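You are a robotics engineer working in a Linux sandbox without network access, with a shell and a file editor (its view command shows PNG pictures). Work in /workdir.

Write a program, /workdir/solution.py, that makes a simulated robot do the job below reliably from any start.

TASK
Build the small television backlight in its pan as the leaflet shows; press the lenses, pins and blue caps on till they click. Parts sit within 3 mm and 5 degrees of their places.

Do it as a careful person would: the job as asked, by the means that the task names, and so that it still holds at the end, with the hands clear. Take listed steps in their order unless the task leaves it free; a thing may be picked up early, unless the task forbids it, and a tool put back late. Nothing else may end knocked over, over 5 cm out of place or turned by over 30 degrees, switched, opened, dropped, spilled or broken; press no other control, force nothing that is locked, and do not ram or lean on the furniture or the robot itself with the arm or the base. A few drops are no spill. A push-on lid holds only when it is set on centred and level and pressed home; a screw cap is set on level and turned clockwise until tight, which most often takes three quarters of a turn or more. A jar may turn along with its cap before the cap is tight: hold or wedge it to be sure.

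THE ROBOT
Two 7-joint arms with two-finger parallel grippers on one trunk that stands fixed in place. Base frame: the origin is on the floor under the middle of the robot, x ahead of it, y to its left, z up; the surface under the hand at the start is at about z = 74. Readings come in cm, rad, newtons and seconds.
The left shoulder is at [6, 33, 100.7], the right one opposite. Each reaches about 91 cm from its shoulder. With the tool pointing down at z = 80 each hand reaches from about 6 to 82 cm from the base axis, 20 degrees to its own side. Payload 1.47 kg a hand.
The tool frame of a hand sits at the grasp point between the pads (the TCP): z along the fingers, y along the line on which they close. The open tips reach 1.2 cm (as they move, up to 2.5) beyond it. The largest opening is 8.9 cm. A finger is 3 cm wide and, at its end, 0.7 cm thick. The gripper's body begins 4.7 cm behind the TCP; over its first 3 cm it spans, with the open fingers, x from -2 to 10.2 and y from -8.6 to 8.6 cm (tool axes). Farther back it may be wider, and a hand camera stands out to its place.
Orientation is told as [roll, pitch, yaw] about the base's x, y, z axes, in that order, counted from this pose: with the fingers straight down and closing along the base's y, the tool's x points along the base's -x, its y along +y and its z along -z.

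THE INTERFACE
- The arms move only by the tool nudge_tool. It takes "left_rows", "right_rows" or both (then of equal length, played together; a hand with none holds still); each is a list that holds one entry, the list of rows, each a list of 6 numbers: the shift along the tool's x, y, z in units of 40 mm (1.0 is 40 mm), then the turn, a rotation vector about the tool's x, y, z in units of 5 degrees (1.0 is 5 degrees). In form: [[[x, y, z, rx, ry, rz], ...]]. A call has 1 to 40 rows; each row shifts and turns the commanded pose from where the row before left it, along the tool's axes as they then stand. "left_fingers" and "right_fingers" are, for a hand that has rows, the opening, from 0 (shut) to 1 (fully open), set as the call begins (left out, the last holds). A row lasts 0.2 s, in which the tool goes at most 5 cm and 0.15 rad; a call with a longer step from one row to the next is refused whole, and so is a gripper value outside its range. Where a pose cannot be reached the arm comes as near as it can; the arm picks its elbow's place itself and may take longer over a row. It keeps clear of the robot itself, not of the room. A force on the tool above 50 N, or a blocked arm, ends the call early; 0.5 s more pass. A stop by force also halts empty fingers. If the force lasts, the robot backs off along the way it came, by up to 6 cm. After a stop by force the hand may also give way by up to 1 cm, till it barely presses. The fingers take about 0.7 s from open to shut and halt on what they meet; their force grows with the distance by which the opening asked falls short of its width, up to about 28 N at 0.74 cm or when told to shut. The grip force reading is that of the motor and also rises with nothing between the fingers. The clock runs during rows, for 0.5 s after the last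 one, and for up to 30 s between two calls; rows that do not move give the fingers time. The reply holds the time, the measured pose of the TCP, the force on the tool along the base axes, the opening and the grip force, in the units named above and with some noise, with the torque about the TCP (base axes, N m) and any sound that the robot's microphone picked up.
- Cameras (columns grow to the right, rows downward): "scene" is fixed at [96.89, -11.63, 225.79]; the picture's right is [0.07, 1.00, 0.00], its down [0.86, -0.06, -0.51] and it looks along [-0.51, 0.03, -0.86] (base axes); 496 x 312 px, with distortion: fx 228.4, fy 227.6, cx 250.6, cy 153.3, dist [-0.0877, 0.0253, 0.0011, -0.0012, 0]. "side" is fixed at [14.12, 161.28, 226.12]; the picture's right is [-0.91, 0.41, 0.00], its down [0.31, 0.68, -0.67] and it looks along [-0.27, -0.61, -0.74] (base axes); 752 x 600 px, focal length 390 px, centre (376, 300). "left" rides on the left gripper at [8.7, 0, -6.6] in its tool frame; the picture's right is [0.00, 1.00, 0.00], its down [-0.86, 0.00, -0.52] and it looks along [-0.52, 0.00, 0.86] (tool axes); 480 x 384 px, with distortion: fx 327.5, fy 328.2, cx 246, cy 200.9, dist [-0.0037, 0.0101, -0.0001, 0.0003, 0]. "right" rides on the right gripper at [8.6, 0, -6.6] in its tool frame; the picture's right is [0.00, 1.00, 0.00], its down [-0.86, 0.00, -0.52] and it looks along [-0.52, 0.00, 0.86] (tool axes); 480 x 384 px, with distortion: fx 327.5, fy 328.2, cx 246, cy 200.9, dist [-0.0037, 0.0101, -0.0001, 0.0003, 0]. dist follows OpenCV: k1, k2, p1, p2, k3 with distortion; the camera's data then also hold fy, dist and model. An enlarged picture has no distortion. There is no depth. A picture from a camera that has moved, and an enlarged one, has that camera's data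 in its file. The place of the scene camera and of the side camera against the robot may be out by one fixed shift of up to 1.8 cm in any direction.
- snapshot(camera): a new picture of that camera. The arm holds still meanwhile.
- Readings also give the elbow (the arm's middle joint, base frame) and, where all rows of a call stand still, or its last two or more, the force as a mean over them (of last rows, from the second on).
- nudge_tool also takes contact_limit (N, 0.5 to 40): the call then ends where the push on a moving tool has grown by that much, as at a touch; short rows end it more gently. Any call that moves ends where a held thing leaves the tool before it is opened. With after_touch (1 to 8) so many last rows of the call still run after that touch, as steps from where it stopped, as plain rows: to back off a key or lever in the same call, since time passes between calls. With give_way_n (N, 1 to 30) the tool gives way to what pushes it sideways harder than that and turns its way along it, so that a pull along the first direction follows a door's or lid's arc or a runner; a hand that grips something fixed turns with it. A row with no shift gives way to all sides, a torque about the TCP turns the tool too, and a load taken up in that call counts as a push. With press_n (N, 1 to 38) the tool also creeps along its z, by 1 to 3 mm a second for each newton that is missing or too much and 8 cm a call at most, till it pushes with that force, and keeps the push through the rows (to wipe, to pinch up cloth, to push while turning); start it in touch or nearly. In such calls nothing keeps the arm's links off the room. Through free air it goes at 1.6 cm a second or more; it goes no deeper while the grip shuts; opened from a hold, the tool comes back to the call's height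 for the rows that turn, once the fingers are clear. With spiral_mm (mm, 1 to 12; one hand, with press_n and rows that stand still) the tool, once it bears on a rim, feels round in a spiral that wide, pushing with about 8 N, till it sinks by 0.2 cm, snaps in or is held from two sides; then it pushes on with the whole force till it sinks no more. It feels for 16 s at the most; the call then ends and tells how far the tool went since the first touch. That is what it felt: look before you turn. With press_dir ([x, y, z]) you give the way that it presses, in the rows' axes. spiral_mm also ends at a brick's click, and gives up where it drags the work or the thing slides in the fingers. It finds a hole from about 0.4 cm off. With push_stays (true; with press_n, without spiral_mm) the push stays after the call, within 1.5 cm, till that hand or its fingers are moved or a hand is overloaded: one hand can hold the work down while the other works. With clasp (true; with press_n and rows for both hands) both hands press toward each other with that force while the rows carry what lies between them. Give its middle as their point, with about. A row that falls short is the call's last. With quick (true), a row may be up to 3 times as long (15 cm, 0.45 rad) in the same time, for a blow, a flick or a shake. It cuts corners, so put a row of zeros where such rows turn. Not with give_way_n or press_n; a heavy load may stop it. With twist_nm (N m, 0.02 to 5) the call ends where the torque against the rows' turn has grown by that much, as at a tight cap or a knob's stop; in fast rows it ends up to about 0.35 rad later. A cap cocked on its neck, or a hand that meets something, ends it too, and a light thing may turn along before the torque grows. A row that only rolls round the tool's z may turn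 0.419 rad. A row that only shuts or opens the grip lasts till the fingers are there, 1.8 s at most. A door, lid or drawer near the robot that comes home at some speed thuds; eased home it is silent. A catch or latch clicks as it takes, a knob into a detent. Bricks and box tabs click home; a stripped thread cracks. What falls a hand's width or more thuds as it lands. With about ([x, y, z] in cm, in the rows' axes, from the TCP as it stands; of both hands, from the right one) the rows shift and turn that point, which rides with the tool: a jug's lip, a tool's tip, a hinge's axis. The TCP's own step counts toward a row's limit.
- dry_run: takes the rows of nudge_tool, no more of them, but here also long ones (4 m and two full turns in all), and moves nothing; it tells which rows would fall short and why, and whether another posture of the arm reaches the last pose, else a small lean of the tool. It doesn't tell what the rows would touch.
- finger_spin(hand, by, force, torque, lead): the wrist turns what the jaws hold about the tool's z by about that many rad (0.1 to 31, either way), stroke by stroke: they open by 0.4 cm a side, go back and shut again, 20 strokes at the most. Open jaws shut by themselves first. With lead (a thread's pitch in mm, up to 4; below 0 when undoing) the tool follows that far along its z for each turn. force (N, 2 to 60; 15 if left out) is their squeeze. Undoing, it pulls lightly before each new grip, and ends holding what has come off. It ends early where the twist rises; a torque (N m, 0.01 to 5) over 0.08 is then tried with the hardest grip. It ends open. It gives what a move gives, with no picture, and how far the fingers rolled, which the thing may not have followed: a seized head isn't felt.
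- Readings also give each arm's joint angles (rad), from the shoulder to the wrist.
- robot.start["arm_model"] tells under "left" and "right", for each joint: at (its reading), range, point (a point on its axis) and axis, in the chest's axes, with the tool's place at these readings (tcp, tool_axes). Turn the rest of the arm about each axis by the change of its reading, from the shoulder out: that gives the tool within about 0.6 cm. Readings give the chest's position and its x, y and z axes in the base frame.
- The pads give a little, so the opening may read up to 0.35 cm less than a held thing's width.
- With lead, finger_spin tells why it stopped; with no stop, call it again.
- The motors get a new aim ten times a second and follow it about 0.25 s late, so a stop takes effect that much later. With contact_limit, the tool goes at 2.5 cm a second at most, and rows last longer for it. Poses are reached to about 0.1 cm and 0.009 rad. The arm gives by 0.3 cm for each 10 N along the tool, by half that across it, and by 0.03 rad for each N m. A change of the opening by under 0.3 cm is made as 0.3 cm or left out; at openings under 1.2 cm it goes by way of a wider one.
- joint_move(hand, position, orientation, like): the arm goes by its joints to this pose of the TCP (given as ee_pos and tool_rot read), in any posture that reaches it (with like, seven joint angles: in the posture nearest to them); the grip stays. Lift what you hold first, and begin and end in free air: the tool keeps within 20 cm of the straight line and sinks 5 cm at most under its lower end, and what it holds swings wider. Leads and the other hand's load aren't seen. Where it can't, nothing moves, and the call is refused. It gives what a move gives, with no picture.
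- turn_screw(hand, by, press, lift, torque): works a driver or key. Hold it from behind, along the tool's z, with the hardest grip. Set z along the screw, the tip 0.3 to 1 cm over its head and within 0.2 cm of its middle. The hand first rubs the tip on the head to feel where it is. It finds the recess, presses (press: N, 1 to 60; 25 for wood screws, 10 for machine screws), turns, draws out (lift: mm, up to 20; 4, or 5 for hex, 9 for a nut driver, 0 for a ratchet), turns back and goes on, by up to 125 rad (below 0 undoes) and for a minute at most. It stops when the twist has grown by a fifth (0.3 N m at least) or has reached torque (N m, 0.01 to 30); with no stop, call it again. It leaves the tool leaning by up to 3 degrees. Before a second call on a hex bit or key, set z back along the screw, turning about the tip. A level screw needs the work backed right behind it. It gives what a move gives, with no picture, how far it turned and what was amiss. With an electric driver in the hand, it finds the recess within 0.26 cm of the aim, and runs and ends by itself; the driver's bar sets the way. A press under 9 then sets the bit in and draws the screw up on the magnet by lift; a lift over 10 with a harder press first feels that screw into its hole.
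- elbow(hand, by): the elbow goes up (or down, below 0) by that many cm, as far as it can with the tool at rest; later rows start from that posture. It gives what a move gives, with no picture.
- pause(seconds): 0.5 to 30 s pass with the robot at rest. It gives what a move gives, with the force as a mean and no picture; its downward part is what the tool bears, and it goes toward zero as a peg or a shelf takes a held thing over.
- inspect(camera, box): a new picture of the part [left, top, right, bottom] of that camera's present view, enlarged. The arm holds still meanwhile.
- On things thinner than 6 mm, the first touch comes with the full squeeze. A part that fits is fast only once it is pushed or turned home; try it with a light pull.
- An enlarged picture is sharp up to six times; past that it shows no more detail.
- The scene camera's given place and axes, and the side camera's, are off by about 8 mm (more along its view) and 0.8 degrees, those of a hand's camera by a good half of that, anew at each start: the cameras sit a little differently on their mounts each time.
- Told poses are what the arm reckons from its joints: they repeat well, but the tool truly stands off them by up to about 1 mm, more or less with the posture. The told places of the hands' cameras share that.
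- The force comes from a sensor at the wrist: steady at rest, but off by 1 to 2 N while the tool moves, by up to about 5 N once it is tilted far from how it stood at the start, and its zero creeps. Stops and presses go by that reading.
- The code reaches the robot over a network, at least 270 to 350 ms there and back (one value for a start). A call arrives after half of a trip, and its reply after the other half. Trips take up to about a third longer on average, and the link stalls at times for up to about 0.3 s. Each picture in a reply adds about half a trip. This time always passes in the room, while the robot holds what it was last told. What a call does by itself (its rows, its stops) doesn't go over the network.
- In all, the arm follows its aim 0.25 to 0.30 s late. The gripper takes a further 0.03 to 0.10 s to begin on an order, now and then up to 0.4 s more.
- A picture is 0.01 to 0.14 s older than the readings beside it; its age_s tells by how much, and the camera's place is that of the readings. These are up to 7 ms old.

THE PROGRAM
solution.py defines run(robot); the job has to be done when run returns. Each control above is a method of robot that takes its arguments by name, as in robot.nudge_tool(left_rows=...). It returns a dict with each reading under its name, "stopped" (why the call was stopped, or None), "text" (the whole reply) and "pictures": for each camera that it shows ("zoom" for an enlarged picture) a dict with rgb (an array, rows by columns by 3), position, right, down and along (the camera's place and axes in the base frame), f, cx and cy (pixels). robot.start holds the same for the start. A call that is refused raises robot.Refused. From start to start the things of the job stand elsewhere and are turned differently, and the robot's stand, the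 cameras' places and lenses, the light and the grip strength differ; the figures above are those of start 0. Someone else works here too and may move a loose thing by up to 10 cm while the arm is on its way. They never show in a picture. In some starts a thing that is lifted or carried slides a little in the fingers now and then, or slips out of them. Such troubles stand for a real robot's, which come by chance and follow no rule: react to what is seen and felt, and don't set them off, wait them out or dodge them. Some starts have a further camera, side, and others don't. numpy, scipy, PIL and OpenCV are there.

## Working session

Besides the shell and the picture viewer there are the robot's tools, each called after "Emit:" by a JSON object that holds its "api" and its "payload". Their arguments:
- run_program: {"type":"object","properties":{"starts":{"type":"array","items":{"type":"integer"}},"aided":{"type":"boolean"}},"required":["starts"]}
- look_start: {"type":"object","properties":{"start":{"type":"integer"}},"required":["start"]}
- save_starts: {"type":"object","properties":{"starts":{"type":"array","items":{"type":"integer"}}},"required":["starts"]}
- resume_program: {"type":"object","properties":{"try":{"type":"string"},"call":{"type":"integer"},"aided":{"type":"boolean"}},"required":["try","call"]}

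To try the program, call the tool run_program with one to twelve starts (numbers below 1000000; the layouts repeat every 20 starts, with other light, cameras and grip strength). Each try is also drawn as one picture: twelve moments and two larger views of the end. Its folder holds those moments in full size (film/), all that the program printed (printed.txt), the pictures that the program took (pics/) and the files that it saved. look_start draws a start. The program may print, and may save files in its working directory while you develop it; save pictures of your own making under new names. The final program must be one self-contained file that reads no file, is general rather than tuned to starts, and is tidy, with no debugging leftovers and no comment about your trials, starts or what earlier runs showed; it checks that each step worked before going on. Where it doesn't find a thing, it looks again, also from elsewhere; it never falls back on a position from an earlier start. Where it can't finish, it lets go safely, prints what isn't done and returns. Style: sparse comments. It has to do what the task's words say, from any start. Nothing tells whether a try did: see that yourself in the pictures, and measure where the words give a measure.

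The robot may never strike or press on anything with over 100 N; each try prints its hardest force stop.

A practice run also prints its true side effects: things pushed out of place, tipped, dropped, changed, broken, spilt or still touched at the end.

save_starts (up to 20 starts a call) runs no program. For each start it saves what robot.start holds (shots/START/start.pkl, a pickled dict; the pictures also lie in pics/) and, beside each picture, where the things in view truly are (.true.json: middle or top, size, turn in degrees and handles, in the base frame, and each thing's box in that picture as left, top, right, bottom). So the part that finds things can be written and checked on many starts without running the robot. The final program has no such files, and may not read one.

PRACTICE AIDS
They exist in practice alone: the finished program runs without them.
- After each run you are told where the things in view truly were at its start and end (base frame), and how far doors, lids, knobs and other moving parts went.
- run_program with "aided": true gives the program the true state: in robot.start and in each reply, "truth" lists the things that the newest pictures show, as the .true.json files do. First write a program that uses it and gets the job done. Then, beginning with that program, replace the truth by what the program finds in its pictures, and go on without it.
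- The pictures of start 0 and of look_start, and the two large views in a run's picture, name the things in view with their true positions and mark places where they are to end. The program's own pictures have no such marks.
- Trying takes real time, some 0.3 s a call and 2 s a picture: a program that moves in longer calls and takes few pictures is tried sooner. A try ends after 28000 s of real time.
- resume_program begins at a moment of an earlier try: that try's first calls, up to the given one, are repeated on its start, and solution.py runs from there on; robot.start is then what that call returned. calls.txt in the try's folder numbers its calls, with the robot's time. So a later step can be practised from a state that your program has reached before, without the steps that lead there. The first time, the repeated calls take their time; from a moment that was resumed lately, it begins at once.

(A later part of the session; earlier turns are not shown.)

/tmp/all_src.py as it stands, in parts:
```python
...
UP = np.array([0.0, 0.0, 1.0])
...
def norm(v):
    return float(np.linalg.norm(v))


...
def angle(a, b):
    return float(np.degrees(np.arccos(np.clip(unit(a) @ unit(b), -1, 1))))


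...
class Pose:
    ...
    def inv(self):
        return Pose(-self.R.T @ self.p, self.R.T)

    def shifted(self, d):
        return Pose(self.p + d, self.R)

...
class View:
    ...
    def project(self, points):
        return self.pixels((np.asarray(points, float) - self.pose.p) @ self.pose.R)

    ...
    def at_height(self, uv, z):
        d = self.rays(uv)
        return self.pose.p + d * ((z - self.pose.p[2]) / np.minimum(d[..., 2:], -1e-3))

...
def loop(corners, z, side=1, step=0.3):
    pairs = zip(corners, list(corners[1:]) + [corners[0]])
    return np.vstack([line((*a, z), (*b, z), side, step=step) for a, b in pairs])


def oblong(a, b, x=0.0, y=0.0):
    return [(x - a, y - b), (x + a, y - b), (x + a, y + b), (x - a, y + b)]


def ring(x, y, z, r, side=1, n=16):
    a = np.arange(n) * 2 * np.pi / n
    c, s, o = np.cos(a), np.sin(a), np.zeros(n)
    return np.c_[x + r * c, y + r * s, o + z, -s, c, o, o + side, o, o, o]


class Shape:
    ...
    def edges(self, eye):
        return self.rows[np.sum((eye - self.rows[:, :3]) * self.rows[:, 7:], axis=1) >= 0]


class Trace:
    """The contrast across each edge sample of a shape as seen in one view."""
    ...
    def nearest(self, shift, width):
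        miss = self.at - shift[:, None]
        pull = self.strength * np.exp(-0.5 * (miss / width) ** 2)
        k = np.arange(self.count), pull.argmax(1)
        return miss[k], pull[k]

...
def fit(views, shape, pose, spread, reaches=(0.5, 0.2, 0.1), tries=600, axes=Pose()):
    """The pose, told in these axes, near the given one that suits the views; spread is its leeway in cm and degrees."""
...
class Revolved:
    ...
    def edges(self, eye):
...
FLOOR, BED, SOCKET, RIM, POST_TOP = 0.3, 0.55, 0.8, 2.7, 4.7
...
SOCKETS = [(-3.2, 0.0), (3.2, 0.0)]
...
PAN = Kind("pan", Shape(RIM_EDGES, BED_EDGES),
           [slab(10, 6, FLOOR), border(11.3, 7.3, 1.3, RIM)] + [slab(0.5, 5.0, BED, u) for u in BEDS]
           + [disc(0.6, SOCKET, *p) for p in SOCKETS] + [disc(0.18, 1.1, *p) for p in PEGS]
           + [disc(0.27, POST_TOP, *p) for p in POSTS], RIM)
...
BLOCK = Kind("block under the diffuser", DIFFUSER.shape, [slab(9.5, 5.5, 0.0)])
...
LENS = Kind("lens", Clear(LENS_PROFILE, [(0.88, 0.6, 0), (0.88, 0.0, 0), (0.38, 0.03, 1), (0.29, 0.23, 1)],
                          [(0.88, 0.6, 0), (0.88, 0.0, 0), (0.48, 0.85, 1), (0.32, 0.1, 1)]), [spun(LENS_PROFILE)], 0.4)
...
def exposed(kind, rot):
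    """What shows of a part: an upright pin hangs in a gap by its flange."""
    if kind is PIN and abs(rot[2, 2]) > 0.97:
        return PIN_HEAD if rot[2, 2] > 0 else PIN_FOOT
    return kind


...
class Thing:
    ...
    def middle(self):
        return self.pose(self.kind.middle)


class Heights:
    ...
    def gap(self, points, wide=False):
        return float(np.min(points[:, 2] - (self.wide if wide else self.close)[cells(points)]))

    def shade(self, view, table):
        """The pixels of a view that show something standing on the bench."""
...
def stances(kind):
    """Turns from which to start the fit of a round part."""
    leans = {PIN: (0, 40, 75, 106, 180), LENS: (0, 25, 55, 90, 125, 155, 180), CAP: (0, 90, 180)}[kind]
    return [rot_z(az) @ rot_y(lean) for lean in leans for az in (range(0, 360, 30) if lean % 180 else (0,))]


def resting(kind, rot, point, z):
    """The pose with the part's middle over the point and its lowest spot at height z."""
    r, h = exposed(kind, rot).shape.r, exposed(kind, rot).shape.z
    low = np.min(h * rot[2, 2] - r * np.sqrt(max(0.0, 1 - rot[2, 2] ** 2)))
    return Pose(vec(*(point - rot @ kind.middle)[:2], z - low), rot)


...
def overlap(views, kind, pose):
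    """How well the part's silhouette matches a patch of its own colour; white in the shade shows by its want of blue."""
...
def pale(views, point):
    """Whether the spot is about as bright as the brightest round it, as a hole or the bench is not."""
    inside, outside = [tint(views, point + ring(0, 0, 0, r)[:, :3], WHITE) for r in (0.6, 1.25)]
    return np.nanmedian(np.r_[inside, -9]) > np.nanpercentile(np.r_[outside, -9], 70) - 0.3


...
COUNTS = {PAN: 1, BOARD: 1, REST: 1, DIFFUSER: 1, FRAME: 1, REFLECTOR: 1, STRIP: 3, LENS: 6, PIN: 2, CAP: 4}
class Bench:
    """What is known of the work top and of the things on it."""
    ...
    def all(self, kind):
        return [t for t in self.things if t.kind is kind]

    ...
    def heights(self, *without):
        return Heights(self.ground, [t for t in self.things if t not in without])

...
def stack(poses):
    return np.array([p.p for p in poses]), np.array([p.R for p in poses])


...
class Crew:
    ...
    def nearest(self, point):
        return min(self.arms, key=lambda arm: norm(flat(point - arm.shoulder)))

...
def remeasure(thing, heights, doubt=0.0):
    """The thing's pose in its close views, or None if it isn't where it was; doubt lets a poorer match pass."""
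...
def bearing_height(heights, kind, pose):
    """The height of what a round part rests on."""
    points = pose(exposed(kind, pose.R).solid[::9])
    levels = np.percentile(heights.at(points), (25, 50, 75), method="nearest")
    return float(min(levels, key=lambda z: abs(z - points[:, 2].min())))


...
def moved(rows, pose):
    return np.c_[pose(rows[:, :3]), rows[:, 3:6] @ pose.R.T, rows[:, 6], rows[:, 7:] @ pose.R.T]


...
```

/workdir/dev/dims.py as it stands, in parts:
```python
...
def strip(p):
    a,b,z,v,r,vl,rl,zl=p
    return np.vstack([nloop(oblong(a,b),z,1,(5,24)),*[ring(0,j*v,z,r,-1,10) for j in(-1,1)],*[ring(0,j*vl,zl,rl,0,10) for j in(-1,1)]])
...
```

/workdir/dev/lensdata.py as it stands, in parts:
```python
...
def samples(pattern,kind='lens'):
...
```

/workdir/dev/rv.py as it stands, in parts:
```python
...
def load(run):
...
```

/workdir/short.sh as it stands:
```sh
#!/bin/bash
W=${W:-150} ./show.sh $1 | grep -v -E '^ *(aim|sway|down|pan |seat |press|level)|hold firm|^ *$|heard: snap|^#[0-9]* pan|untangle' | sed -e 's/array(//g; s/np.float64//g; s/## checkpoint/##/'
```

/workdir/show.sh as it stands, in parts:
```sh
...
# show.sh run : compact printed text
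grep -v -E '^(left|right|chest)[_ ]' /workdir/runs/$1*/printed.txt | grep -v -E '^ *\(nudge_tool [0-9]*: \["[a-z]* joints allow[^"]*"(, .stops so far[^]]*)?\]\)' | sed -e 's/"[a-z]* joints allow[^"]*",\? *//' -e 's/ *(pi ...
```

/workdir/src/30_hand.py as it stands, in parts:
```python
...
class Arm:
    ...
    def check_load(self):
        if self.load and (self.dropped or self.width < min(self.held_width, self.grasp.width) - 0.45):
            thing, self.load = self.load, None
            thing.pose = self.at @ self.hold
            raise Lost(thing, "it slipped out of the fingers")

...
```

View /workdir/out/m.png

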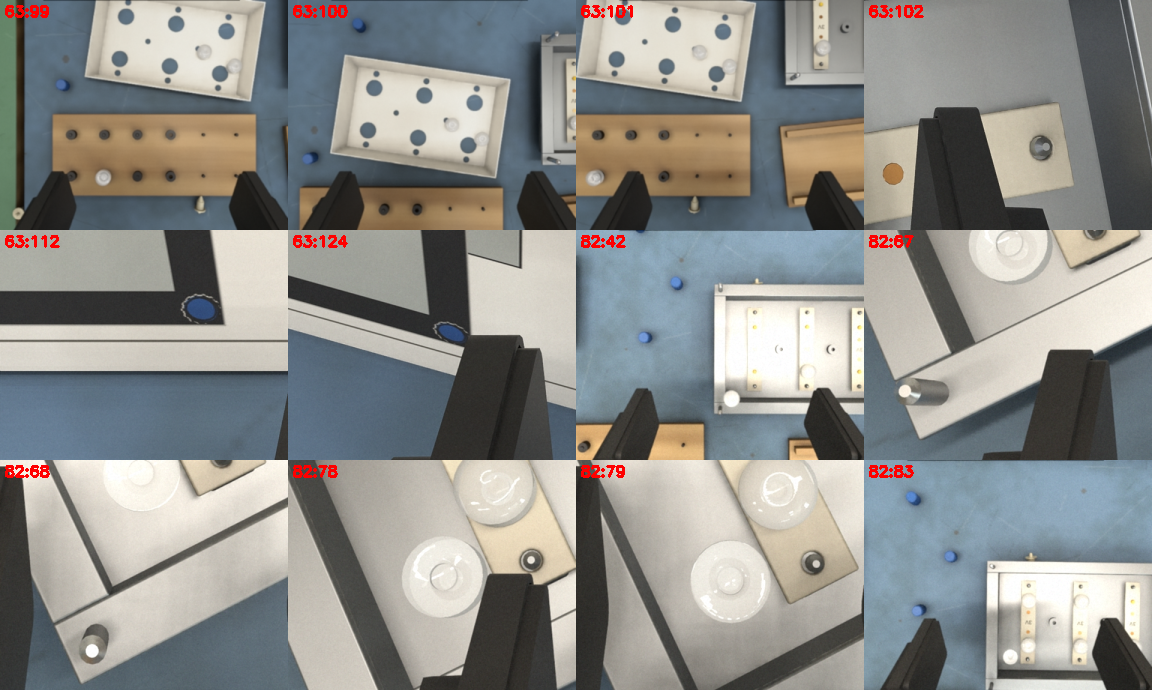

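```bash
cd /workdir && ls runs | tr '\n' ' '; echo; for d in runs/02[0-7]_*; do grep -B3 -A12 "stopped in row.*left the tool" $d/printed.txt 2>/dev/null | grep -E "left the tool|slipped|search" | sed -e 's/array(//g; s/np.float64//g; s/(right hand).*//; s/(left hand).*//; s/it slipped out of the fingers//' | tr -s ' ' | tr '\n' ' ' | sed -e "s/(nudge_tool/\n$(basename $d) /g" | cut -c1-130; done | grep -v '^ *$'
```

```text
002_start0 003_start0 004_start0 005_start0 006_start5 007_start5 008_start5 009_start20 009_start21 010_start20 010_start21 010_start22 010_start23 011_start24 011_start25 011_start26 011_start27 011_start28 011_start29 011_start30 011_start31 012_start32 012_start33 012_start34 012_start35 012_start36 012_start37 012_start38 012_start39 013_start14 014_start14 015_start41 016_start41 017_start21 017_start28 018_start28 019_start41 019_start45 019_start46 019_start52 019_start55 019_start57 020_start25 020_start32 020_start35 020_start37 021_start60 021_start61 021_start62 021_start63 021_start64 021_start65 021_start66 021_start67 022_start68 022_start69 022_start70 022_start71 022_start72 022_start73 022_start74 022_start75 022_start76 022_start77 022_start78 022_start79 023_start72 024_start21 024_start25 024_start26 024_start32 024_start37 025_start80 025_start82 025_start83 025_start84 025_start87 025_start88 025_start89 025_start90 025_start92 025_start96 026_start1 026_start5 027_start63 027_start65 027_start67 027_start69 027_start71 027_start73 027_start76 027_start78 027_start82 027_start83 027_start89 027_start96 
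021_start63  84: ['stopped in row 4  strip:   search strip [([ 57.9, -35.9, 74.1]), (0.87))]  
021_start63  108: ['stopped in row 14  strip:   search strip [([ 68.2, -16.6, 76.1]), (0.8))] 
021_start65  64: ['stopped in row 4  strip:   search strip [([ 56.7, -34.8, 74. ]), (0.9))]  
021_start65  83: ['stopped in row 8  strip:   search strip [([ 58.6, -30.7, 74.6]), (0.94))] 
021_start67  106: ['stopped in row 9  lens:   search lens [([ 63.4, -11.7, 74.6]), (0.86))]  
021_start67  161: ['stopped in row 4  lens:   search lens [([58.4, 9.3, 75.3]), (0.81))] lens:   
021_start67  203: ['stopped in row 1   search lens [([ 50.6, -32.8, 76.5]), (0.67))] 
022_start69  73: ['stopped in row 4  strip:   search strip [([ 59.6, -27.5, 73.8]), (0.77))] 
022_start71  39: ['stopped in row 11  strip:   search strip [([70. , 2.6, 74.3]), (0.88))] 
022_start73  64: ['stopped in row 4  strip:   search strip [([ 74. , -25.5, 74.2]), (0.54))] 
022_start74  192: ['stopped in row 10  lens:   search lens [([69.9, 8.2, 74.9]), (0.86))]  
022_start74  233: ['stopped in row 8  lens:   search lens [([63.1, 2.9, 74.9]), (0.65))] 
022_start76  309: ['stopped in row 21  pin:   search pin [([ 52.3, -23.1, 75.5]), (0.52))] 
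022_start78  148: ['stopped in row 6  lens:   search lens [([59.9, 13.4, 74.8]), (0.79))] 
022_start79  86: ['stopped in row 4  strip:   search strip [([ 50.1, -53.2, 74.5]), (0.95))] 
024_start26  85: ['stopped in row 3   
024_start26  101: ['stopped in row 4  
024_start32  58: ['stopped in row 4   
024_start32  74: ['stopped in row 3   
024_start32  91: ['stopped in row 3   
024_start32  109: ['stopped in row 4   
024_start32  126: ['stopped in row 3   
024_start32  142: ['stopped in row 9  setback   
024_start32  220: ['stopped in row 13  setback   search lens [([ 69.8, -23.3, 74.3]), (0.79))]  
024_start32  318: ['heard: thud', 'stopped in row 6  setback  
024_start37  59: ['stopped in row 4   
024_start37  107: ['stopped in row 4   
024_start37  123: ['stopped in row 3   
024_start37  137: ['right hand out of reach, approached as far as the arm can: row 4 (row 4: the arm is stretched; short by 1.5 cm
024_start37  148: ['heard: thud', 'stopped in row 7  setback   search lens [([ 61. , -32.7, 74.7]), (0.82))] 
025_start82  64: ['stopped in row 8  strip:   search strip [([ 55.6, -31.9, 74.4]), (0.87))] 
025_start83  120: ['stopped in row 15  strip:   search strip [] 
025_start89  118: ['stopped in row 13  strip:   search strip []  
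025_start89  221: ['stopped in row 4  strip:   search strip [([67. , 0. , 74.2]), (0.75))] 
025_start96  83: ['stopped in row 3   
025_start96  124: ['stopped in row 3   
025_start96  128: ['stopped in row 13  strip:   search strip [([ 69.4, -16. , 75. ]), (0.61))]  
025_start96  144: ['stopped in row 3  
027_start63  36: ['stopped in row 3   
027_start63  113: ['stopped in row 3   
027_start63  147: ['stopped in row 3   
027_start63  176: ['stopped in row 5  strip:   search strip [([53.1, -9.8, 75.7]), (0.65))] 
027_start65  64: ['stopped in row 13  strip:   search strip [([ 73.2, -16.4, 74.7]), (0.77))]  
027_start65  205: ['stopped in row 14  lens:   search lens [([63.9, 1.6, 73.8]), (0.74))]  
027_start65  249: ['stopped in row 10  lens:   search lens [([54.5, 7. , 74.6]), (0.65))]  
027_start65  488: ['stopped in row 1  lens:   search lens [([67.6, -0.3, 74.3]), 0.59)] 
027_start67  41: ['stopped in row 5  strip:   search strip [([ 52.3, -38. , 74.8]), (0.89))]  
027_start67  86: ['stopped in row 6  strip:   search strip [([ 69.6, -35.5, 74.8]), (0.66))] 
027_start69  107: ['heard: thud', 'stopped in row 9  strip:   search strip [] 
027_start73  36: ['stopped in row 6  strip:   search strip [([ 62.7, -38.7, 74.7]), (0.92))]  
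027_start73  191: ['stopped in row 14  lens:   search lens [([ 73.9, -16.1, 74.3]), 0.57)] 
027_start76  63: ['stopped in row 6  strip:   search strip [([68.2, -8.8, 74.6]), (0.43))] 
027_start78  589: ['stopped in row 1  diffuser:   search diffuser [([ 74.9, -42.3, 76. ]), (0.96))] 
027_start83  63: ['stopped in row 4  strip:   search strip [] 
027_start89  126: ['stopped in row 9  strip:   search strip [([ 62.9, -29. , 74.3]), (0.8))]  
027_start89  239: ['stopped in row 4  strip:   search strip [([ 61.6, -37.1, 74. ]), (0.94))]  
027_start89  259: ['stopped in row 8  strip:   search strip [([ 64.1, -29.8, 76.3]), (0.92))] 
027_start96  709: ['stopped in row 13  cap:   search cap [([ 69.6, -18.5, 77.5]), (0.57))] 
```

```bash
cd /workdir && cat dev/t_lens.py dev/st.py; cat src/20_view.py; ls runs/*/measured.pkl | wc -l; grep -i strip alltruth.txt | head -5; python3 - <<'EOF'
import re,collections
c=collections.Counter()
for l in open('/workdir/alltruth.txt'):
    if 'strip' in l and 'rest' not in l:
        print(l.strip()[:110]) if c['n']<3 else None; c['n']+=1
EOF
```

```text
from lensdata import *
import time
G=remeasure.__globals__
KINDS={k.name:k for k in list(COUNTS)+[BLOCK]}
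def heights_of(s):
    b=Bench(74.0); return Heights(b.level,[Thing(KINDS[n],Pose(*p)) for n,p in s['others']])
if __name__=='__main__':
  kind=sys.argv[2] if len(sys.argv)>2 else 'lens'
  S=samples(sys.argv[1],kind); S=[s for s in S if not(s['t'][1]==0 and 75.7<s['t'][0][2]<75.9 and kind=='lens')]+[s for s in S if s['t'][1]==0 and 75.7<s['t'][0][2]<75.9 and kind=='lens'][::6]
  G['print']=lambda *a,**k:None
  for s in S:
    th=Thing(KINDS[kind],s['p0']); th.views=[s['V'][k] for k in s['ks']]; t0=time.time()
    f=remeasure(th,heights_of(s))
    if f is None: print(s['run'][-2:],s['ks'],s['t'],'NONE'); continue
    e=f(th.kind.middle)-s['t'][0]; a=round(angle(f.axis,UP)); tr=[Trace(v,v.pose.inv()@f,exposed(th.kind,f.R).shape,.12) for v in th.views]
    print(s['run'][-2:],s['ks'],s['t'][0][2],s['t'][1],'->',a,e.round(2),'sup %.2f ov %.2f'%(support(tr)[0],overlap(th.views,th.kind,f)),'BAD'*(abs(a-s['t'][1])>12 or norm(e)>.4),'%.0fs'%(time.time()-t0))
from shapefit import *
import gzip,glob,time
class R: pass
def job_at(run,n=None):
    d=glob.glob(f'/workdir/runs/{run}*')[0]
    f=d+f'/state_{n}.pkl' if n else max(glob.glob(d+'/state_*.pkl'),key=lambda f:int(f.split('_')[-1][:-4]))
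    s=pickle.load(gzip.open(f)); r=R(); r.start=s['start']; J=Job(r); b=J.bench
    K={k.name:k for k in list(COUNTS)+[BLOCK]}
    b.table,b.bare,b.covered,g=s['maps']; b.level[:]=b.table; b.ground=np.where(g>b.table+.2,g,b.table).astype(np.float32)
    for name,pose,seat,tries,missed in s['things']:
        t=Thing(K[name],Pose(*pose)); t.seat=seat and Pose(*seat); b.things.append(t)
    return J
def desc(t,P):
    if not P: return 'NONE'
    c,arm,gr=P; at=attitude((t.pose@gr.pose).R)
    return f'{arm.side[0]} {c:.1f} {gr.use} az{at[0]:.0f} t{at[1]:.0f} r{at[2]:.0f} w{gr.wide:.1f}'
class View:
    """A picture with its camera; pose maps camera axes (right, down, along) to the base frame."""

    def __init__(self, pic, fix=None):
        self.rgb = np.ascontiguousarray(pic["rgb"][..., :3])
        self.f = vec(pic["f"], pic.get("fy") or pic["f"])
        self.c = vec(pic["cx"], pic["cy"]) - 0.5
        dist = pic.get("dist")
        self.dist = np.zeros(5) if dist is None else np.array(dist, float)
        axes = np.array([pic["right"], pic["down"], pic["along"]], float).T
        self.told = Pose(pic["position"], Rotation.from_matrix(axes).as_matrix())
        self.pose = self.told if fix is None else self.told @ fix
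        self.size = vec(self.rgb.shape[1], self.rgb.shape[0])
        self.hidden = np.zeros(self.rgb.shape[:2], np.uint8)
        self.blurs = {}

    def pixels(self, q):
        xy = q[..., :2] / np.maximum(q[..., 2:], 1e-3)
        if self.dist.any():
            k1, k2, p1, p2, _ = self.dist
            x, y = xy[..., 0], xy[..., 1]
            r2 = np.minimum(x * x + y * y, 2.0)
            radial = 1 + k1 * r2 + k2 * r2 * r2
            xy = np.stack([x * radial + 2 * p1 * x * y + p2 * (r2 + 2 * x * x),
                           y * radial + p1 * (r2 + 2 * y * y) + 2 * p2 * x * y], -1)
        return xy * self.f + self.c

    def project(self, points):
        return self.pixels((np.asarray(points, float) - self.pose.p) @ self.pose.R)

    def rays(self, uv):
        uv = np.asarray(uv, float)
        q = np.concatenate([(uv - self.c) / self.f, np.ones(uv.shape[:-1] + (1,))], -1)
        for _ in range(3 if self.dist.any() else 0):
            q[..., :2] += (uv - self.pixels(q)) / self.f
        return unit(q @ self.pose.R.T)

    def at_height(self, uv, z):
        d = self.rays(uv)
        return self.pose.p + d * ((z - self.pose.p[2]) / np.minimum(d[..., 2:], -1e-3))

    def holds(self, uv, margin=0.0):
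        inside = np.all((uv >= margin) & (uv <= self.size - 1 - margin), axis=-1)
        k = np.clip(np.round(uv), 0, self.size - 1).astype(int)
        return inside & (self.hidden[k[..., 1], k[..., 0]] == 0)

    def cover(self, points):
        """Leaves out what lies behind the hull of these points."""
        uv = np.round(np.clip(self.project(points), -9e3, 9e3)).astype(np.int32)
        cv2.fillConvexPoly(self.hidden, cv2.convexHull(uv), 1)

    def sample(self, uv, blur=0.0):
        blur = round(blur, 1)
        if blur not in self.blurs:
            image = self.rgb.astype(np.float32)
            self.blurs[blur] = cv2.GaussianBlur(image, (0, 0), blur) if blur else image
        uv = np.clip(uv, -5, 2000).astype(np.float32)
        grid = uv.reshape(len(uv), -1, 2)
        out = cv2.remap(self.blurs[blur], grid, None, cv2.INTER_LINEAR, borderMode=cv2.BORDER_REPLICATE)
        return out.reshape(uv.shape[:-1] + (3,))
27
   short light strip [48.6, -25.0, 75.7] 49.0 20 [74.0, 77.5]
   short light strip [47.3, -43.3, 74.8] 4.0 28 [74.0, 75.6]
   short light strip [74.6, 8.6, 74.3] 54.0 0 [74.1, 74.4]
   short light strip [72.3, 14.9, 75.2] -35.0 11 [74.1, 76.2]
   short light strip [61.0, 9.1, 75.5] 152.0 15 [74.1, 76.9]
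short light strip [48.6, -25.0, 75.7] 49.0 20 [74.0, 77.5]
short light strip [47.3, -43.3, 74.8] 4.0 28 [74.0, 75.6]
short light strip [74.6, 8.6, 74.3] 54.0 0 [74.1, 74.4]
```

```bash
cd /workdir && grep -i 'light strip' alltruth.txt | awk '{print $(NF-2), $(NF-1), $NF}' | tr '\n' ';' | cut -c1-1500; echo; cat dev/lensdata.py; cd dev; python3 - <<'EOF'
from lensdata import *
S=samples('02*','lens')
seen={}
for s in S:
    t=s['t']
    if t[1]==0 and 75.7<t[0][2]<75.9: continue
    key=(s['run'][-11:],tuple(np.round(t[0],0)),round(t[1],-1))
    seen.setdefault(key,[]).append(s['ks'])
print(len(S),len(seen))
for k,v in seen.items(): print(k[0],[float(x) for x in k[1]],k[2],v[:3])
EOF
```

```text
20 [74.0, 77.5];28 [74.0, 75.6];0 [74.1, 74.4];11 [74.1, 76.2];15 [74.1, 76.9];0 [75.6, 75.9];0 [74.8, 75.1];0 [74.0, 74.3];7 [74.0, 75.5];7 [74.8, 76.4];0 [74.0, 74.3];0 [74.0, 74.3];21 [74.1, 77.1];7 [74.0, 75.5];29 [74.0, 75.2];0 [74.0, 74.3];0 [74.0, 74.3];13 [74.1, 76.7];13 [74.0, 75.2];0 [75.7, 76.1];0 [74.0, 74.3];0 [74.0, 74.3];1 [74.8, 75.2];0 [74.0, 74.3];27 [74.8, 75.9];6 [74.0, 75.4];7 [74.0, 75.6];5 [74.0, 74.5];0 [74.0, 74.3];6 [74.0, 75.4];17 [74.0, 75.7];0 [74.9, 75.2];11 [74.0, 75.6];15 [74.0, 76.4];9 [74.0, 75.6];0 [74.0, 74.3];5 [74.8, 76.1];8 [74.8, 76.2];0 [74.0, 74.3];0 [74.8, 75.1];0 [74.9, 75.2];5 [74.0, 75.2];10 [74.0, 75.6];0 [74.9, 75.2];21 [74.0, 75.2];17 [74.6, 76.1];0 [74.0, 74.3];0 [74.0, 74.3];3 [74.1, 75.0];0 [74.0, 74.3];25 [74.0, 77.2];0 [74.0, 74.3];0 [74.0, 74.3];0 [74.0, 74.3];37 [74.8, 76.1];0 [74.0, 74.3];0 [74.9, 75.2];12 [74.1, 76.6];6 [74.0, 75.4];

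from rv import *
def samples(pattern,kind='lens'):
    out=[]
    for d in sorted(glob.glob('/workdir/runs/'+pattern)):
        try: M=pickle.load(open(d+'/measured.pkl','rb'))
        except Exception: continue
        V=load(d.split('/')[-1])
        for name,ks,p0,found,t,others in M:
            if name==kind and t and norm(np.array(t[0])-p0[0])<1.6: out.append(dict(run=d.split('/')[-1],V=V,ks=ks,p0=Pose(*p0),found=found and Pose(*found),t=t,others=others))
    return out
def crop(v,p,r=1.6,size=200):
    uv=v.project(np.array(p,float)); s=v.f[0]/norm(np.array(p)-v.pose.p)*r
    M=np.array([[2*s/size,0,uv[0]-s],[0,2*s/size,uv[1]-s]])
    return cv2.warpAffine(v.rgb,M,(size,size),flags=cv2.WARP_INVERSE_MAP|cv2.INTER_CUBIC)
if __name__=='__main__':
    S=samples('024*'); ims=[]
    for sel in ([s for s in S if s['t'][1]==180],[s for s in S if s['t'][1]==0 and s['t'][0][2]<75.3][:5],[s for s in S if s['t'][1]==0 and s['t'][0][2]>75.3][::6]):
        for s in sel:
            for k in s['ks'][-2:]:
                im=crop(s['V'][k],s['t'][0]); cv2.putText(im,'%s %d t%d'%(s['run'][-2:],k,s['t'][1]),(2,14),0,.5,(255,0,0),1); ims.append(im)
    save('/workdir/out/m.png',ims,6); print(len(S),len(ims))
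262 70
024_start21 [50.0, -9.0, 75.0] 90 [[65, 66]]
024_start21 [66.0, -32.0, 74.0] 0 [[67, 68]]
024_start21 [53.0, -6.0, 74.0] 180 [[74, 75]]
024_start21 [66.0, -10.0, 75.0] 140 [[77], [77, 78]]
024_start21 [44.0, -12.0, 75.0] 90 [[79, 80]]
024_start25 [66.0, -27.0, 74.0] 0 [[66, 67]]
024_start25 [57.0, -43.0, 74.0] 180 [[72, 73]]
024_start25 [76.0, -9.0, 75.0] 0 [[77, 78]]
024_start26 [54.0, 10.0, 76.0] 40 [[60, 61], [60, 61, 62], [61, 62, 63]]
024_start26 [48.0, -11.0, 75.0] 90 [[69, 70]]
024_start26 [56.0, 23.0, 75.0] 90 [[73, 74]]
024_start26 [52.0, -39.0, 75.0] 80 [[81, 82]]
024_start26 [55.0, -40.0, 74.0] 180 [[87, 88]]
024_start26 [61.0, -46.0, 75.0] 90 [[91, 92]]
024_start32 [54.0, -31.0, 75.0] 90 [[64, 65]]
024_start32 [70.0, -23.0, 74.0] 0 [[72, 73], [72, 73, 74]]
024_start37 [49.0, -2.0, 75.0] 0 [[54, 55]]
024_start37 [61.0, -33.0, 74.0] 180 [[56, 57]]
024_start37 [52.0, -34.0, 74.0] 180 [[62, 63]]
024_start37 [61.0, 8.0, 74.0] 180 [[64, 65]]
024_start37 [59.0, -12.0, 74.0] 0 [[70, 71]]
024_start37 [56.0, -41.0, 75.0] 40 [[72, 73]]
025_start80 [62.0, -4.0, 74.0] 180 [[74, 75]]
025_start80 [62.0, -11.0, 74.0] 180 [[77, 78]]
025_start80 [57.0, -7.0, 74.0] 180 [[79, 80], [82, 83], [85, 86]]
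025_start84 [63.0, 7.0, 74.0] 180 [[86, 87]]
025_start84 [50.0, -2.0, 74.0] 180 [[92, 93], [95, 96], [98, 99]]
025_start84 [49.0, -2.0, 74.0] 180 [[104, 105]]
025_start87 [62.0, -15.0, 74.0] 180 [[83, 84]]
025_start87 [56.0, -47.0, 74.0] 180 [[86, 87]]
025_start87 [63.0, -5.0, 74.0] 180 [[89, 90]]
025_start87 [64.0, -8.0, 74.0] 180 [[95, 96], [98, 99], [112, 113]]
025_start87 [64.0, -9.0, 74.0] 180 [[115, 116], [130, 131]]
025_start88 [71.0, -15.0, 75.0] 90 [[75, 76]]
025_start88 [80.0, -18.0, 75.0] 180 [[83, 84]]
025_start88 [71.0, -14.0, 75.0] 180 [[90, 91], [99, 100]]
025_start88 [72.0, -15.0, 75.0] 90 [[92, 93], [97, 98]]
025_start90 [69.0, -14.0, 75.0] 180 [[67, 68]]
025_start90 [56.0, -40.0, 74.0] 180 [[76, 77], [79, 80], [82, 83]]
025_start92 [62.0, 6.0, 74.0] 180 [[68, 69]]
025_start92 [63.0, -30.0, 74.0] 180 [[74, 75], [77, 78], [89, 90]]
025_start92 [64.0, -30.0, 74.0] 180 [[86, 87]]
027_start63 [67.0, 10.0, 74.0] 0 [[114, 115]]
027_start65 [55.0, 7.0, 75.0] 0 [[77, 78]]
027_start65 [68.0, -7.0, 75.0] 80 [[82, 83], [94, 95], [94, 95, 96]]
027_start65 [63.0, 6.0, 74.0] 0 [[84, 85]]
027_start65 [64.0, 2.0, 74.0] 0 [[89, 90]]
027_start65 [64.0, -54.0, 75.0] 0 [[114, 115]]
027_start65 [76.0, -3.0, 76.0] 0 [[126, 127]]
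027_start65 [68.0, -0.0, 75.0] 180 [[134, 135], [136, 137]]
027_start67 [64.0, -4.0, 75.0] 90 [[74, 75]]
027_start67 [66.0, -9.0, 75.0] 90 [[77, 78]]
027_start67 [62.0, -14.0, 74.0] 180 [[83, 84]]
027_start67 [65.0, -8.0, 74.0] 180 [[86, 87]]
027_start67 [58.0, -68.0, 74.0] 180 [[94, 95]]
027_start67 [49.0, -78.0, 75.0] 90 [[97, 98]]
027_start67 [49.0, -76.0, 74.0] 0 [[100, 101], [100, 101, 102]]
027_start71 [65.0, -3.0, 75.0] 0 [[63, 64], [68, 69]]
027_start73 [74.0, -16.0, 75.0] 170 [[66, 67], [66, 67, 68], [72, 73]]
027_start78 [61.0, 6.0, 75.0] 0 [[100, 101]]
027_start78 [69.0, -8.0, 75.0] 140 [[105, 106]]
027_start78 [60.0, -47.0, 75.0] 90 [[108, 109]]
027_start78 [59.0, -48.0, 74.0] 0 [[111, 112], [111, 112, 113]]
027_start82 [66.0, 3.0, 75.0] 180 [[78, 79], [85, 86], [92, 93]]
027_start82 [67.0, 3.0, 75.0] 180 [[99, 100]]
027_start83 [73.0, -10.0, 75.0] 0 [[103, 104]]
027_start83 [68.0, 1.0, 75.0] 0 [[108, 109], [113, 114], [120, 121]]
027_start89 [66.0, -10.0, 75.0] 90 [[156, 157]]
027_start89 [64.0, -22.0, 75.0] 160 [[162, 163]]
027_start96 [56.0, -28.0, 74.0] 0 [[64, 65]]
```

```bash
cd /workdir/dev && cat shapefit.py | head -12; cat > t_round.py <<'EOF'
# t_round.py kind [pattern]: offline remeasure of positives and negatives
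from lensdata import *
import time, multiprocessing as mp
G=remeasure.__globals__
KINDS={k.name:k for k in list(COUNTS)+[BLOCK]}
def cases(pattern,kind):
    out,seen=[],{}
    for d in sorted(glob.glob('/workdir/runs/'+pattern)):
        try: M=pickle.load(open(d+'/measured.pkl','rb'))
        except Exception: continue
        for name,ks,p0,found,t,others in M:
            if name!=kind or not t: continue
            mid=Pose(*p0)(KINDS[kind].middle); dist=norm(np.array(t[0])-mid)
            taken=any(n==kind and norm(Pose(*p)(KINDS[kind].middle)-t[0])<.6 for n,p in others)
            pos=dist<2.6 and not taken
            key=(d,tuple(np.round(t[0] if pos else mid,0)),round(t[1],-1),len(ks))
            stand=kind=='lens' and t[1]==0 and 75.7<t[0][2]<75.9 and pos
            if stand: key=(d[-3:-1],'stand')
            if key in seen: continue
            seen[key]=1; out.append(dict(run=d.split('/')[-1],ks=ks,p0=p0,t=t,others=others,pos=pos,dist=dist))
    return out
def one(s):
    V=load(s['run']); G['print']=lambda *a,**k:None
    b=Bench(74.0); b.things=[Thing(KINDS[n],Pose(*p)) for n,p in s['others']]
    th=Thing(KINDS[kind],Pose(*s['p0'])); th.views=[V[k] for k in s['ks']]; t0=time.time()
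    G['LAST']=None
    f=remeasure(th,b.heights(),9.0)
    e=f(th.kind.middle)-s['t'][0]; a=round(angle(f.axis,UP))
    da=abs(a-s['t'][1]); da=min(da,abs(180-a-s['t'][1])) if kind=='cap' else da
    tag='neg' if not s['pos'] else 'BAD' if (da>14 or norm(e)>.45) else 'ok'
    return tag,f.score,'%s %s %s d%.1f z%.1f t%d -> %d %s %.2f %.0fs'%(tag,s['run'][:3]+s['run'][-2:],s['ks'],s['dist'],s['t'][0][2],s['t'][1],a,e.round(1),f.score,time.time()-t0)
if __name__=='__main__':
    kind=sys.argv[1]; S=cases(sys.argv[2] if len(sys.argv)>2 else '02*',kind)
    with mp.Pool(2) as p: R=p.map(one,S,1)
    ok=np.array([r[1] for r in R if r[0]=='ok']); lo=np.percentile(ok,12)
    for r in sorted(R,key=lambda r:(r[0],-r[1])):
        if r[0]=='BAD' or r[0]=='ok' and r[1]<=lo or r[0]=='neg' and r[1]>.42: print(r[2])
    for t in ('ok','BAD','neg'): print(t,sum(r[0]==t for r in R),np.percentile([r[1] for r in R if r[0]==t] or [0],(0,10,50,90,100)).round(2))
EOF
export OMP_NUM_THREADS=1 OPENBLAS_NUM_THREADS=1; time python3 t_round.py lens
```

```text
import sys; sys.path.insert(0,'/workdir/dev')
from data import *; from draw import *
globals().update(src())
np.set_printoptions(precision=3,suppress=True,linewidth=190)
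def shapefit(groups, make, p0, sp, reaches=(0.3,0.15,0.08,0.08), verbose=True):
    """groups: list of dict(views, pose, pspread, fspread); make(p)->rows (same count for all p). Joint Gauss-Newton."""
    p=np.array(p0,float); sp=np.array(sp,float); n=len(p)
    for g in groups: g.setdefault('x',np.zeros(12))
    for reach in reaches:
        H=np.diag(1/np.maximum(sp,1e-6)**2); b=-H@(p-p0); back=[]
        rows=make(p); dP=[(make(p+1e-4*np.eye(n)[j])[:,:3]-rows[:,:3])/1e-4 for j in range(n)]
        for g in groups:
BAD 02765 [99, 100] d1.6 z75.3 t90 -> 96 [-1.   2.  -0.2] 0.97 4s
BAD 02782 [67, 68] d2.3 z74.8 t180 -> 87 [-2.2  0.8  0.7] 0.96 1s
BAD 02426 [60, 61] d0.5 z75.6 t38 -> 142 [-0.1 -0.1 -0.2] 0.76 2s
BAD 02588 [83, 84] d0.2 z74.8 t180 -> 0 [ 0.1  0.  -0. ] 0.67 1s
BAD 02765 [107, 108] d1.2 z74.6 t0 -> 49 [-2.   0.  -0.5] 0.61 11s
BAD 02765 [82, 83] d0.8 z75.3 t77 -> 85 [ 0.1  1.4 -0.5] 0.59 9s
BAD 02421 [77] d0.1 z75.1 t144 -> 107 [-0.6  0.8  0.3] 0.55 6s
BAD 02765 [94, 95, 96] d1.4 z75.3 t77 -> 103 [0.2 1.4 0.1] 0.54 12s
BAD 02588 [92, 93] d1.5 z75.3 t90 -> 90 [ 0.6 -0.4 -0.2] 0.39 12s
BAD 02588 [85, 86] d2.0 z74.8 t180 -> 65 [1.  0.1 0.4] 0.35 11s
BAD 02771 [63, 64] d0.1 z74.8 t0 -> 0 [-0.1 -0.4 -0.1] 0.22 5s
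neg 02765 [97, 98] d1.5 z75.3 t0 -> 45 [-3.  -0.3  0.6] 0.82 6s
neg 02425 [74, 75] d13.6 z74.4 t180 -> 90 [ 1.3 13.7  0.2] 0.71 1s
neg 02426 [71, 72] d22.8 z74.9 t90 -> 94 [ -1.  -22.   -0.4] 0.69 3s
neg 02763 [124, 125] d15.5 z75.3 t0 -> 85 [15.2 -3.6 -0. ] 0.66 2s
neg 02789 [150, 151] d1.7 z75.3 t0 -> 52 [ 1.6 -0.9  0.1] 0.63 9s
neg 02765 [102, 103, 104] d4.0 z75.3 t90 -> 93 [1.  1.6 0.2] 0.62 9s
neg 02421 [73] d12.4 z74.5 t0 -> 91 [-10.4  -7.    2.2] 0.62 4s
neg 02425 [76] d20.7 z74.8 t0 -> 99 [-20.    1.    2.1] 0.62 6s
neg 02771 [95, 96] d5.3 z75.3 t0 -> 57 [-2.9  3.4  2.8] 0.62 9s
neg 02782 [69, 70, 71] d3.7 z74.8 t180 -> 87 [-2.2  1.5  2.8] 0.59 10s
neg 02789 [172, 173] d8.8 z75.3 t0 -> 92 [ 5.6 -6.9  0.3] 0.58 10s
neg 02771 [78, 79] d9.0 z75.3 t0 -> 92 [ 7.9 -3.5  2.2] 0.58 10s
neg 02763 [112, 113] d17.5 z75.3 t0 -> 74 [14.6 -8.9  0.3] 0.57 12s
neg 02782 [72, 73] d3.9 z74.8 t180 -> 93 [-2.8  2.3  2.6] 0.57 9s
neg 02765 [103, 104, 105] d1.6 z75.3 t0 -> 125 [-1.6  0.2 -0. ] 0.56 10s
neg 02432 [66, 67] d12.3 z75.2 t0 -> 56 [-4.5 -2.8 -0.3] 0.56 10s
neg 02771 [80, 81] d8.9 z75.3 t0 -> 133 [ 7.5 -3.9  2.1] 0.56 10s
neg 02763 [102, 103] d6.4 z75.3 t0 -> 89 [6.5 0.5 0.6] 0.55 10s
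neg 02763 [156, 157] d5.2 z75.3 t0 -> 84 [-3.1 -4.   1.5] 0.55 9s
neg 02771 [73, 74] d5.2 z75.3 t0 -> 87 [-3.  -2.6  2.3] 0.55 10s
neg 02763 [119, 120] d14.7 z75.3 t0 -> 98 [15.  -3.  -0.3] 0.54 11s
neg 02763 [146, 147] d8.8 z75.3 t0 -> 87 [ 8.  -3.2  2.5] 0.54 11s
neg 02432 [70, 71] d25.7 z74.9 t90 -> 55 [ 1.  26.4  0.3] 0.53 11s
neg 02763 [131, 132] d1.8 z75.3 t0 -> 79 [-1.8  0.5  0.3] 0.53 11s
neg 02763 [141, 142] d5.1 z75.3 t0 -> 90 [-3.  -1.9  2.3] 0.52 10s
neg 02425 [64, 65] d13.0 z74.4 t0 -> 72 [-13.5   2.1  -0.4] 0.52 11s
neg 02432 [68, 69] d8.3 z74.9 t90 -> 130 [ 4.8  6.1 -0.1] 0.52 10s
neg 02763 [136, 137] d1.6 z75.3 t0 -> 84 [ 2.1 -0.1 -0.6] 0.51 13s
neg 02771 [85, 86] d5.2 z75.3 t0 -> 52 [-5.  -2.9  2.5] 0.50 9s
neg 02771 [97, 98] d5.2 z75.3 t0 -> 57 [-3.7  2.9  2.2] 0.50 9s
neg 02432 [56, 57] d7.6 z75.2 t0 -> 98 [ 1.  -6.2 -0.9] 0.49 9s
neg 02782 [87, 88] d3.2 z75.3 t0 -> 81 [ 2.3  1.2 -0.2] 0.47 10s
neg 02426 [89, 90] d7.5 z74.5 t5 -> 94 [0.  8.3 0.4] 0.46 5s
neg 02789 [135, 136] d8.4 z75.3 t0 -> 59 [-9.  -0.9  1.3] 0.46 10s
neg 02789 [97, 98] d16.7 z75.3 t90 -> 54 [-16.6   4.8   1. ] 0.46 11s
neg 02426 [79, 80] d10.4 z74.5 t180 -> 94 [ 1.  11.1  0.4] 0.46 5s
neg 02771 [90, 91] d17.7 z75.3 t0 -> 53 [-18.4  -0.9   1. ] 0.46 10s
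neg 02771 [102, 103] d17.7 z75.3 t0 -> 53 [-18.4   1.6   1.1] 0.45 11s
neg 02789 [178, 179] d9.4 z75.0 t160 -> 72 [ 3.6 -8.4  0.4] 0.44 9s
neg 02425 [56, 57] d27.0 z74.8 t0 -> 93 [-1.7 26.3  0.3] 0.44 6s
neg 02782 [72, 73, 74] d4.4 z74.8 t180 -> 106 [-2.6  2.8  2.6] 0.44 9s
neg 02782 [80, 81] d3.3 z75.3 t0 -> 77 [-2.2  1.2  0.1] 0.44 9s
neg 02789 [172, 173, 174] d8.5 z75.0 t160 -> 119 [9.4 2.5 0.6] 0.43 9s
neg 02783 [115, 116] d3.3 z75.3 t0 -> 80 [-2.5  1.2 -0. ] 0.43 10s
neg 02789 [130, 131] d13.3 z75.3 t0 -> 87 [ 2.3 13.8 -0.5] 0.42 8s
neg 02426 [97, 98] d7.8 z74.5 t5 -> 94 [-1.7 -7.   0.5] 0.42 6s
ok 02421 [77, 78] d0.6 z75.1 t144 -> 143 [-0.1 -0.   0. ] 0.63 2s
ok 02765 [126, 127] d0.5 z75.6 t2 -> 1 [-0.1  0.  -0.1] 0.62 1s
ok 02590 [67, 68] d0.1 z74.8 t180 -> 180 [-0.1 -0.  -0.1] 0.61 10s
ok 02783 [103, 104] d0.1 z74.8 t0 -> 0 [ 0.1 -0.1 -0.1] 0.60 10s
ok 02425 [77, 78] d0.2 z74.8 t0 -> 0 [ 0.1 -0.   0.1] 0.60 1s
ok 02789 [162, 163] d0.3 z75.0 t160 -> 160 [-0.1 -0.   0.1] 0.53 9s
ok 02783 [108, 109] d0.2 z74.8 t0 -> 0 [-0.1 -0.1 -0.1] 0.52 11s
ok 02783 [141, 142, 143] d0.1 z74.8 t0 -> 0 [-0.  -0.1 -0.1] 0.51 9s
ok 02773 [66, 67, 68] d0.3 z74.9 t170 -> 180 [-0.1 -0.3 -0.1] 0.46 11s
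ok 74 [0.46 0.62 0.85 0.9  0.94]
BAD 11 [0.22 0.35 0.59 0.96 0.97]
neg 57 [0.02 0.36 0.5  0.62 0.82]
real	6m29.396s
user	12m46.265s
sys	0m0.544s
```

```bash
cd /workdir && cp -r src /tmp/src_027 && cat dev/ed.py && cat src/10_geometry.py | sed -n 1,115p
```

```text
def sub(f,a,b):
    import glob
    f=glob.glob('/workdir/src/%s*.py'%f)[0] if f[0].isdigit() else '/workdir/'+f
    s=open(f).read(); assert s.count(a)==1,(f,s.count(a),a); open(f,'w').write(s.replace(a,b))
def cut(f,a,b,new):
    """replaces from a up to (not including) b; b None = end of file"""
    import glob
    f=glob.glob('/workdir/src/%s*.py'%f)[0] if f[0].isdigit() else '/workdir/'+f
    s=open(f).read(); assert s.count(a)==1,(f,s.count(a),a); i=s.index(a); j=len(s) if b is None else s.index(b,i+1); open(f,'w').write(s[:i]+new+s[j:])
"""Builds the small television backlight: strips, lenses, reflector, pins, diffuser, frame, caps."""
import copy
import functools
import itertools

import cv2
import numpy as np
from scipy.optimize import least_squares
from scipy.spatial.transform import Rotation

UP = np.array([0.0, 0.0, 1.0])
EX, EY = np.array([1.0, 0.0, 0.0]), np.array([0.0, 1.0, 0.0])


def vec(*a):
    return np.array(a, float)


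def unit(v):
    return v / (np.linalg.norm(v, axis=-1, keepdims=True) + 1e-12)


def norm(v):
    return float(np.linalg.norm(v))


def turn(rotvec):
    return cv2.Rodrigues(np.asarray(rotvec, float))[0]


def rotvec_of(rot):
    return Rotation.from_matrix(rot).as_rotvec()


def rot_x(deg):
    return turn(EX * np.radians(deg))


def rot_y(deg):
    return turn(EY * np.radians(deg))


def rot_z(deg):
    return turn(UP * np.radians(deg))


def wrap(deg, period=360.0):
    return (deg + period / 2) % period - period / 2


def heading(v):
    return float(np.degrees(np.arctan2(v[1], v[0])))


def angle(a, b):
    return float(np.degrees(np.arccos(np.clip(unit(a) @ unit(b), -1, 1))))


def flat(v):
    return vec(v[0], v[1], 0.0)


def aim(az, tilt=0.0, roll=0.0):
    """Tool axes with the camera side facing azimuth az; a positive tilt raises that side."""
    return rot_z(az) @ np.diag([1.0, -1.0, -1.0]) @ rot_y(tilt) @ rot_x(roll)


def upright(axis):
    """The smallest rotation that takes z to axis."""
    k = np.cross(UP, axis)
    if norm(k) < 1e-6:
        return np.eye(3) if axis[2] > 0 else rot_x(180)
    return turn(unit(k) * np.radians(angle(UP, axis)))


class Pose:
    score = 1.0

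    def __init__(self, p=(0, 0, 0), rot=None):
        self.p = np.array(p, float)
        self.R = np.eye(3) if rot is None else np.array(rot, float)

    def __call__(self, points):
        return np.asarray(points, float) @ self.R.T + self.p

    def __matmul__(self, other):
        return Pose(self(other.p), self.R @ other.R)

    def inv(self):
        return Pose(-self.R.T @ self.p, self.R.T)

    def shifted(self, d):
        return Pose(self.p + d, self.R)

    def stepped(self, x):
        return Pose(self.p + x[:3], turn(x[3:6]) @ self.R)

    @property
    def yaw(self):
        return heading(self.R[:, 0])

    @property
    def axis(self):
        return self.R[:, 2]


def lying(x, y, z, yaw=0.0):
    return Pose((x, y, z), rot_z(yaw))


def box_points(low, high, step):
    """Points on the faces of a box."""
    axes = [np.linspace(a, b, max(2, int(np.ceil((b - a) / step)) + 1)) for a, b in zip(low, high)]
    grid = np.stack(np.meshgrid(*axes, indexing="ij"), -1).reshape(-1, 3)
    return grid[np.any(np.isclose(grid, low) | np.isclose(grid, high), axis=1)]
```

```bash
cd /workdir/dev && cat > t_feat.py <<'EOF'
from t_round import *
import t_round
def explain(view, things, about):
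    thickness = max(2, round(0.24 * view.f[0] / norm(about - view.pose.p)))
    for thing in things:
        rows = thing.kind.shape.edges(thing.pose.inv()(view.pose.p))
        if thing.kind is PAN: rows=np.vstack([rows,loop(oblong(10,6),FLOOR),loop(oblong(11.27,7.27),0),*[ring(u,v,SOCKET,.58) for u,v in SOCKETS]])
        rows = moved(rows, thing.pose)
        rows = rows[np.linalg.norm(rows[:, :3] - about, axis=1) < 7]
        ends = [view.project(rows[:, :3] + s * rows[:, 3:6]) for s in (-0.17, 0.17)]
        cv2.polylines(view.hidden, np.round(np.clip(np.stack(ends, 1),-9e3,9e3)).astype(np.int32), False, 1, thickness)
def feats(views,kind,f):
    out=[]
    for v in views:
        sh=exposed(kind,f.R).shape; rel=v.pose.inv()@f; t=Trace(v,rel,sh,.12)
        rows=sh.edges(rel.inv().p); c=v.project(f(kind.middle)); d=v.project(f(rows[:,:3]))-c
        if t.count:
            h=t.nearest(np.zeros(t.count),max(.9,.035*t.scale))[1]; dd=t.uv-c
            out.append((h,np.arctan2(dd[:,1],dd[:,0]),np.arctan2(t.normal[:,1],t.normal[:,0]),t.total,t.rows[:,6]))
        else: out.append((np.zeros(0),np.zeros(0),np.zeros(0),t.total,np.zeros(0)))
    return out
def one(s):
    V=load(s['run']); kind=LENS
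    b=Bench(74.0); b.things=[Thing(KINDS[n],Pose(*p)) for n,p in s['others']]; heights=b.heights()
    pose=Pose(*s['p0']); views=[V[k] for k in s['ks']]; middle=pose(kind.middle)
    for v in views:
        v.hidden|=heights.shade(v,middle[2]+.45); explain(v,b.things,middle)
    views=views[::-1]
    res=[]
    for shift in np.vstack([np.zeros(3), ring(0,0,0,.9,n=4)[:,:3]]):
        point=middle+shift; base=bearing_height(heights,kind,pose.shifted(shift)); uv=views[0].project(point); fits=[]
        for rot in stances(kind):
            p=resting(kind,rot,point,base); p=resting(kind,rot,views[0].at_height(uv,p(kind.middle)[2]),base); lean=.5 if abs(rot[2,2])>.99 else 8.
            fits.append(fit(views[:2],kind.shape,p,(.2,.2,.1,lean,lean,10),(.45,.2),120))
        fits=sorted(fits[1:-1],key=lambda f:-f.score*f.seen**.5)[:6]+[fits[0],fits[-1]]
        for f in fits:
            f=fit(views,kind.shape,f,(.1,.1,.1,3,3,5),(.2,.1),120)
            e=f(kind.middle)-s['t'][0]; a=angle(f.axis,UP)
            res.append(dict(pose=(f.p,f.R),good=s['pos'] and abs(a-s['t'][1])<14 and norm(e)<.45,near=s['pos'] and norm(e)<.45,lean=a,score=f.score,seen=f.seen,ov=overlap(views,kind,f),pale=pale(views,f(kind.middle)),F=feats(views,kind,f),sink=heights.gap(f(kind.solid[::5]))))
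    return s,res
if __name__=='__main__':
    S=cases('02*','lens')
    inside=lambda s:any(n in('pan','reflector') and (np.abs(Pose(*p).inv()(Pose(*s['p0']).p)[:2])<(11.5,7.5)).all() for n,p in s['others'])
    S=[s for s in S if (s['pos'] and (inside(s) or 20<s['t'][1]<170)) or not s['pos'] and (s['run']>'027' or inside(s))]
    S=[s for s in S if s['pos']]+[s for s in S if not s['pos']][::2]
    print(len(S),sum(s['pos'] for s in S))
    with mp.Pool(2) as p: R=p.map(one,S,1)
    pickle.dump(R,open('/tmp/feat.pkl','wb'))
EOF
export OMP_NUM_THREADS=1 OPENBLAS_NUM_THREADS=1; time python3 t_feat.py
```

```text
63 39
real	3m24.298s
user	6m37.190s
sys	0m0.352s
```

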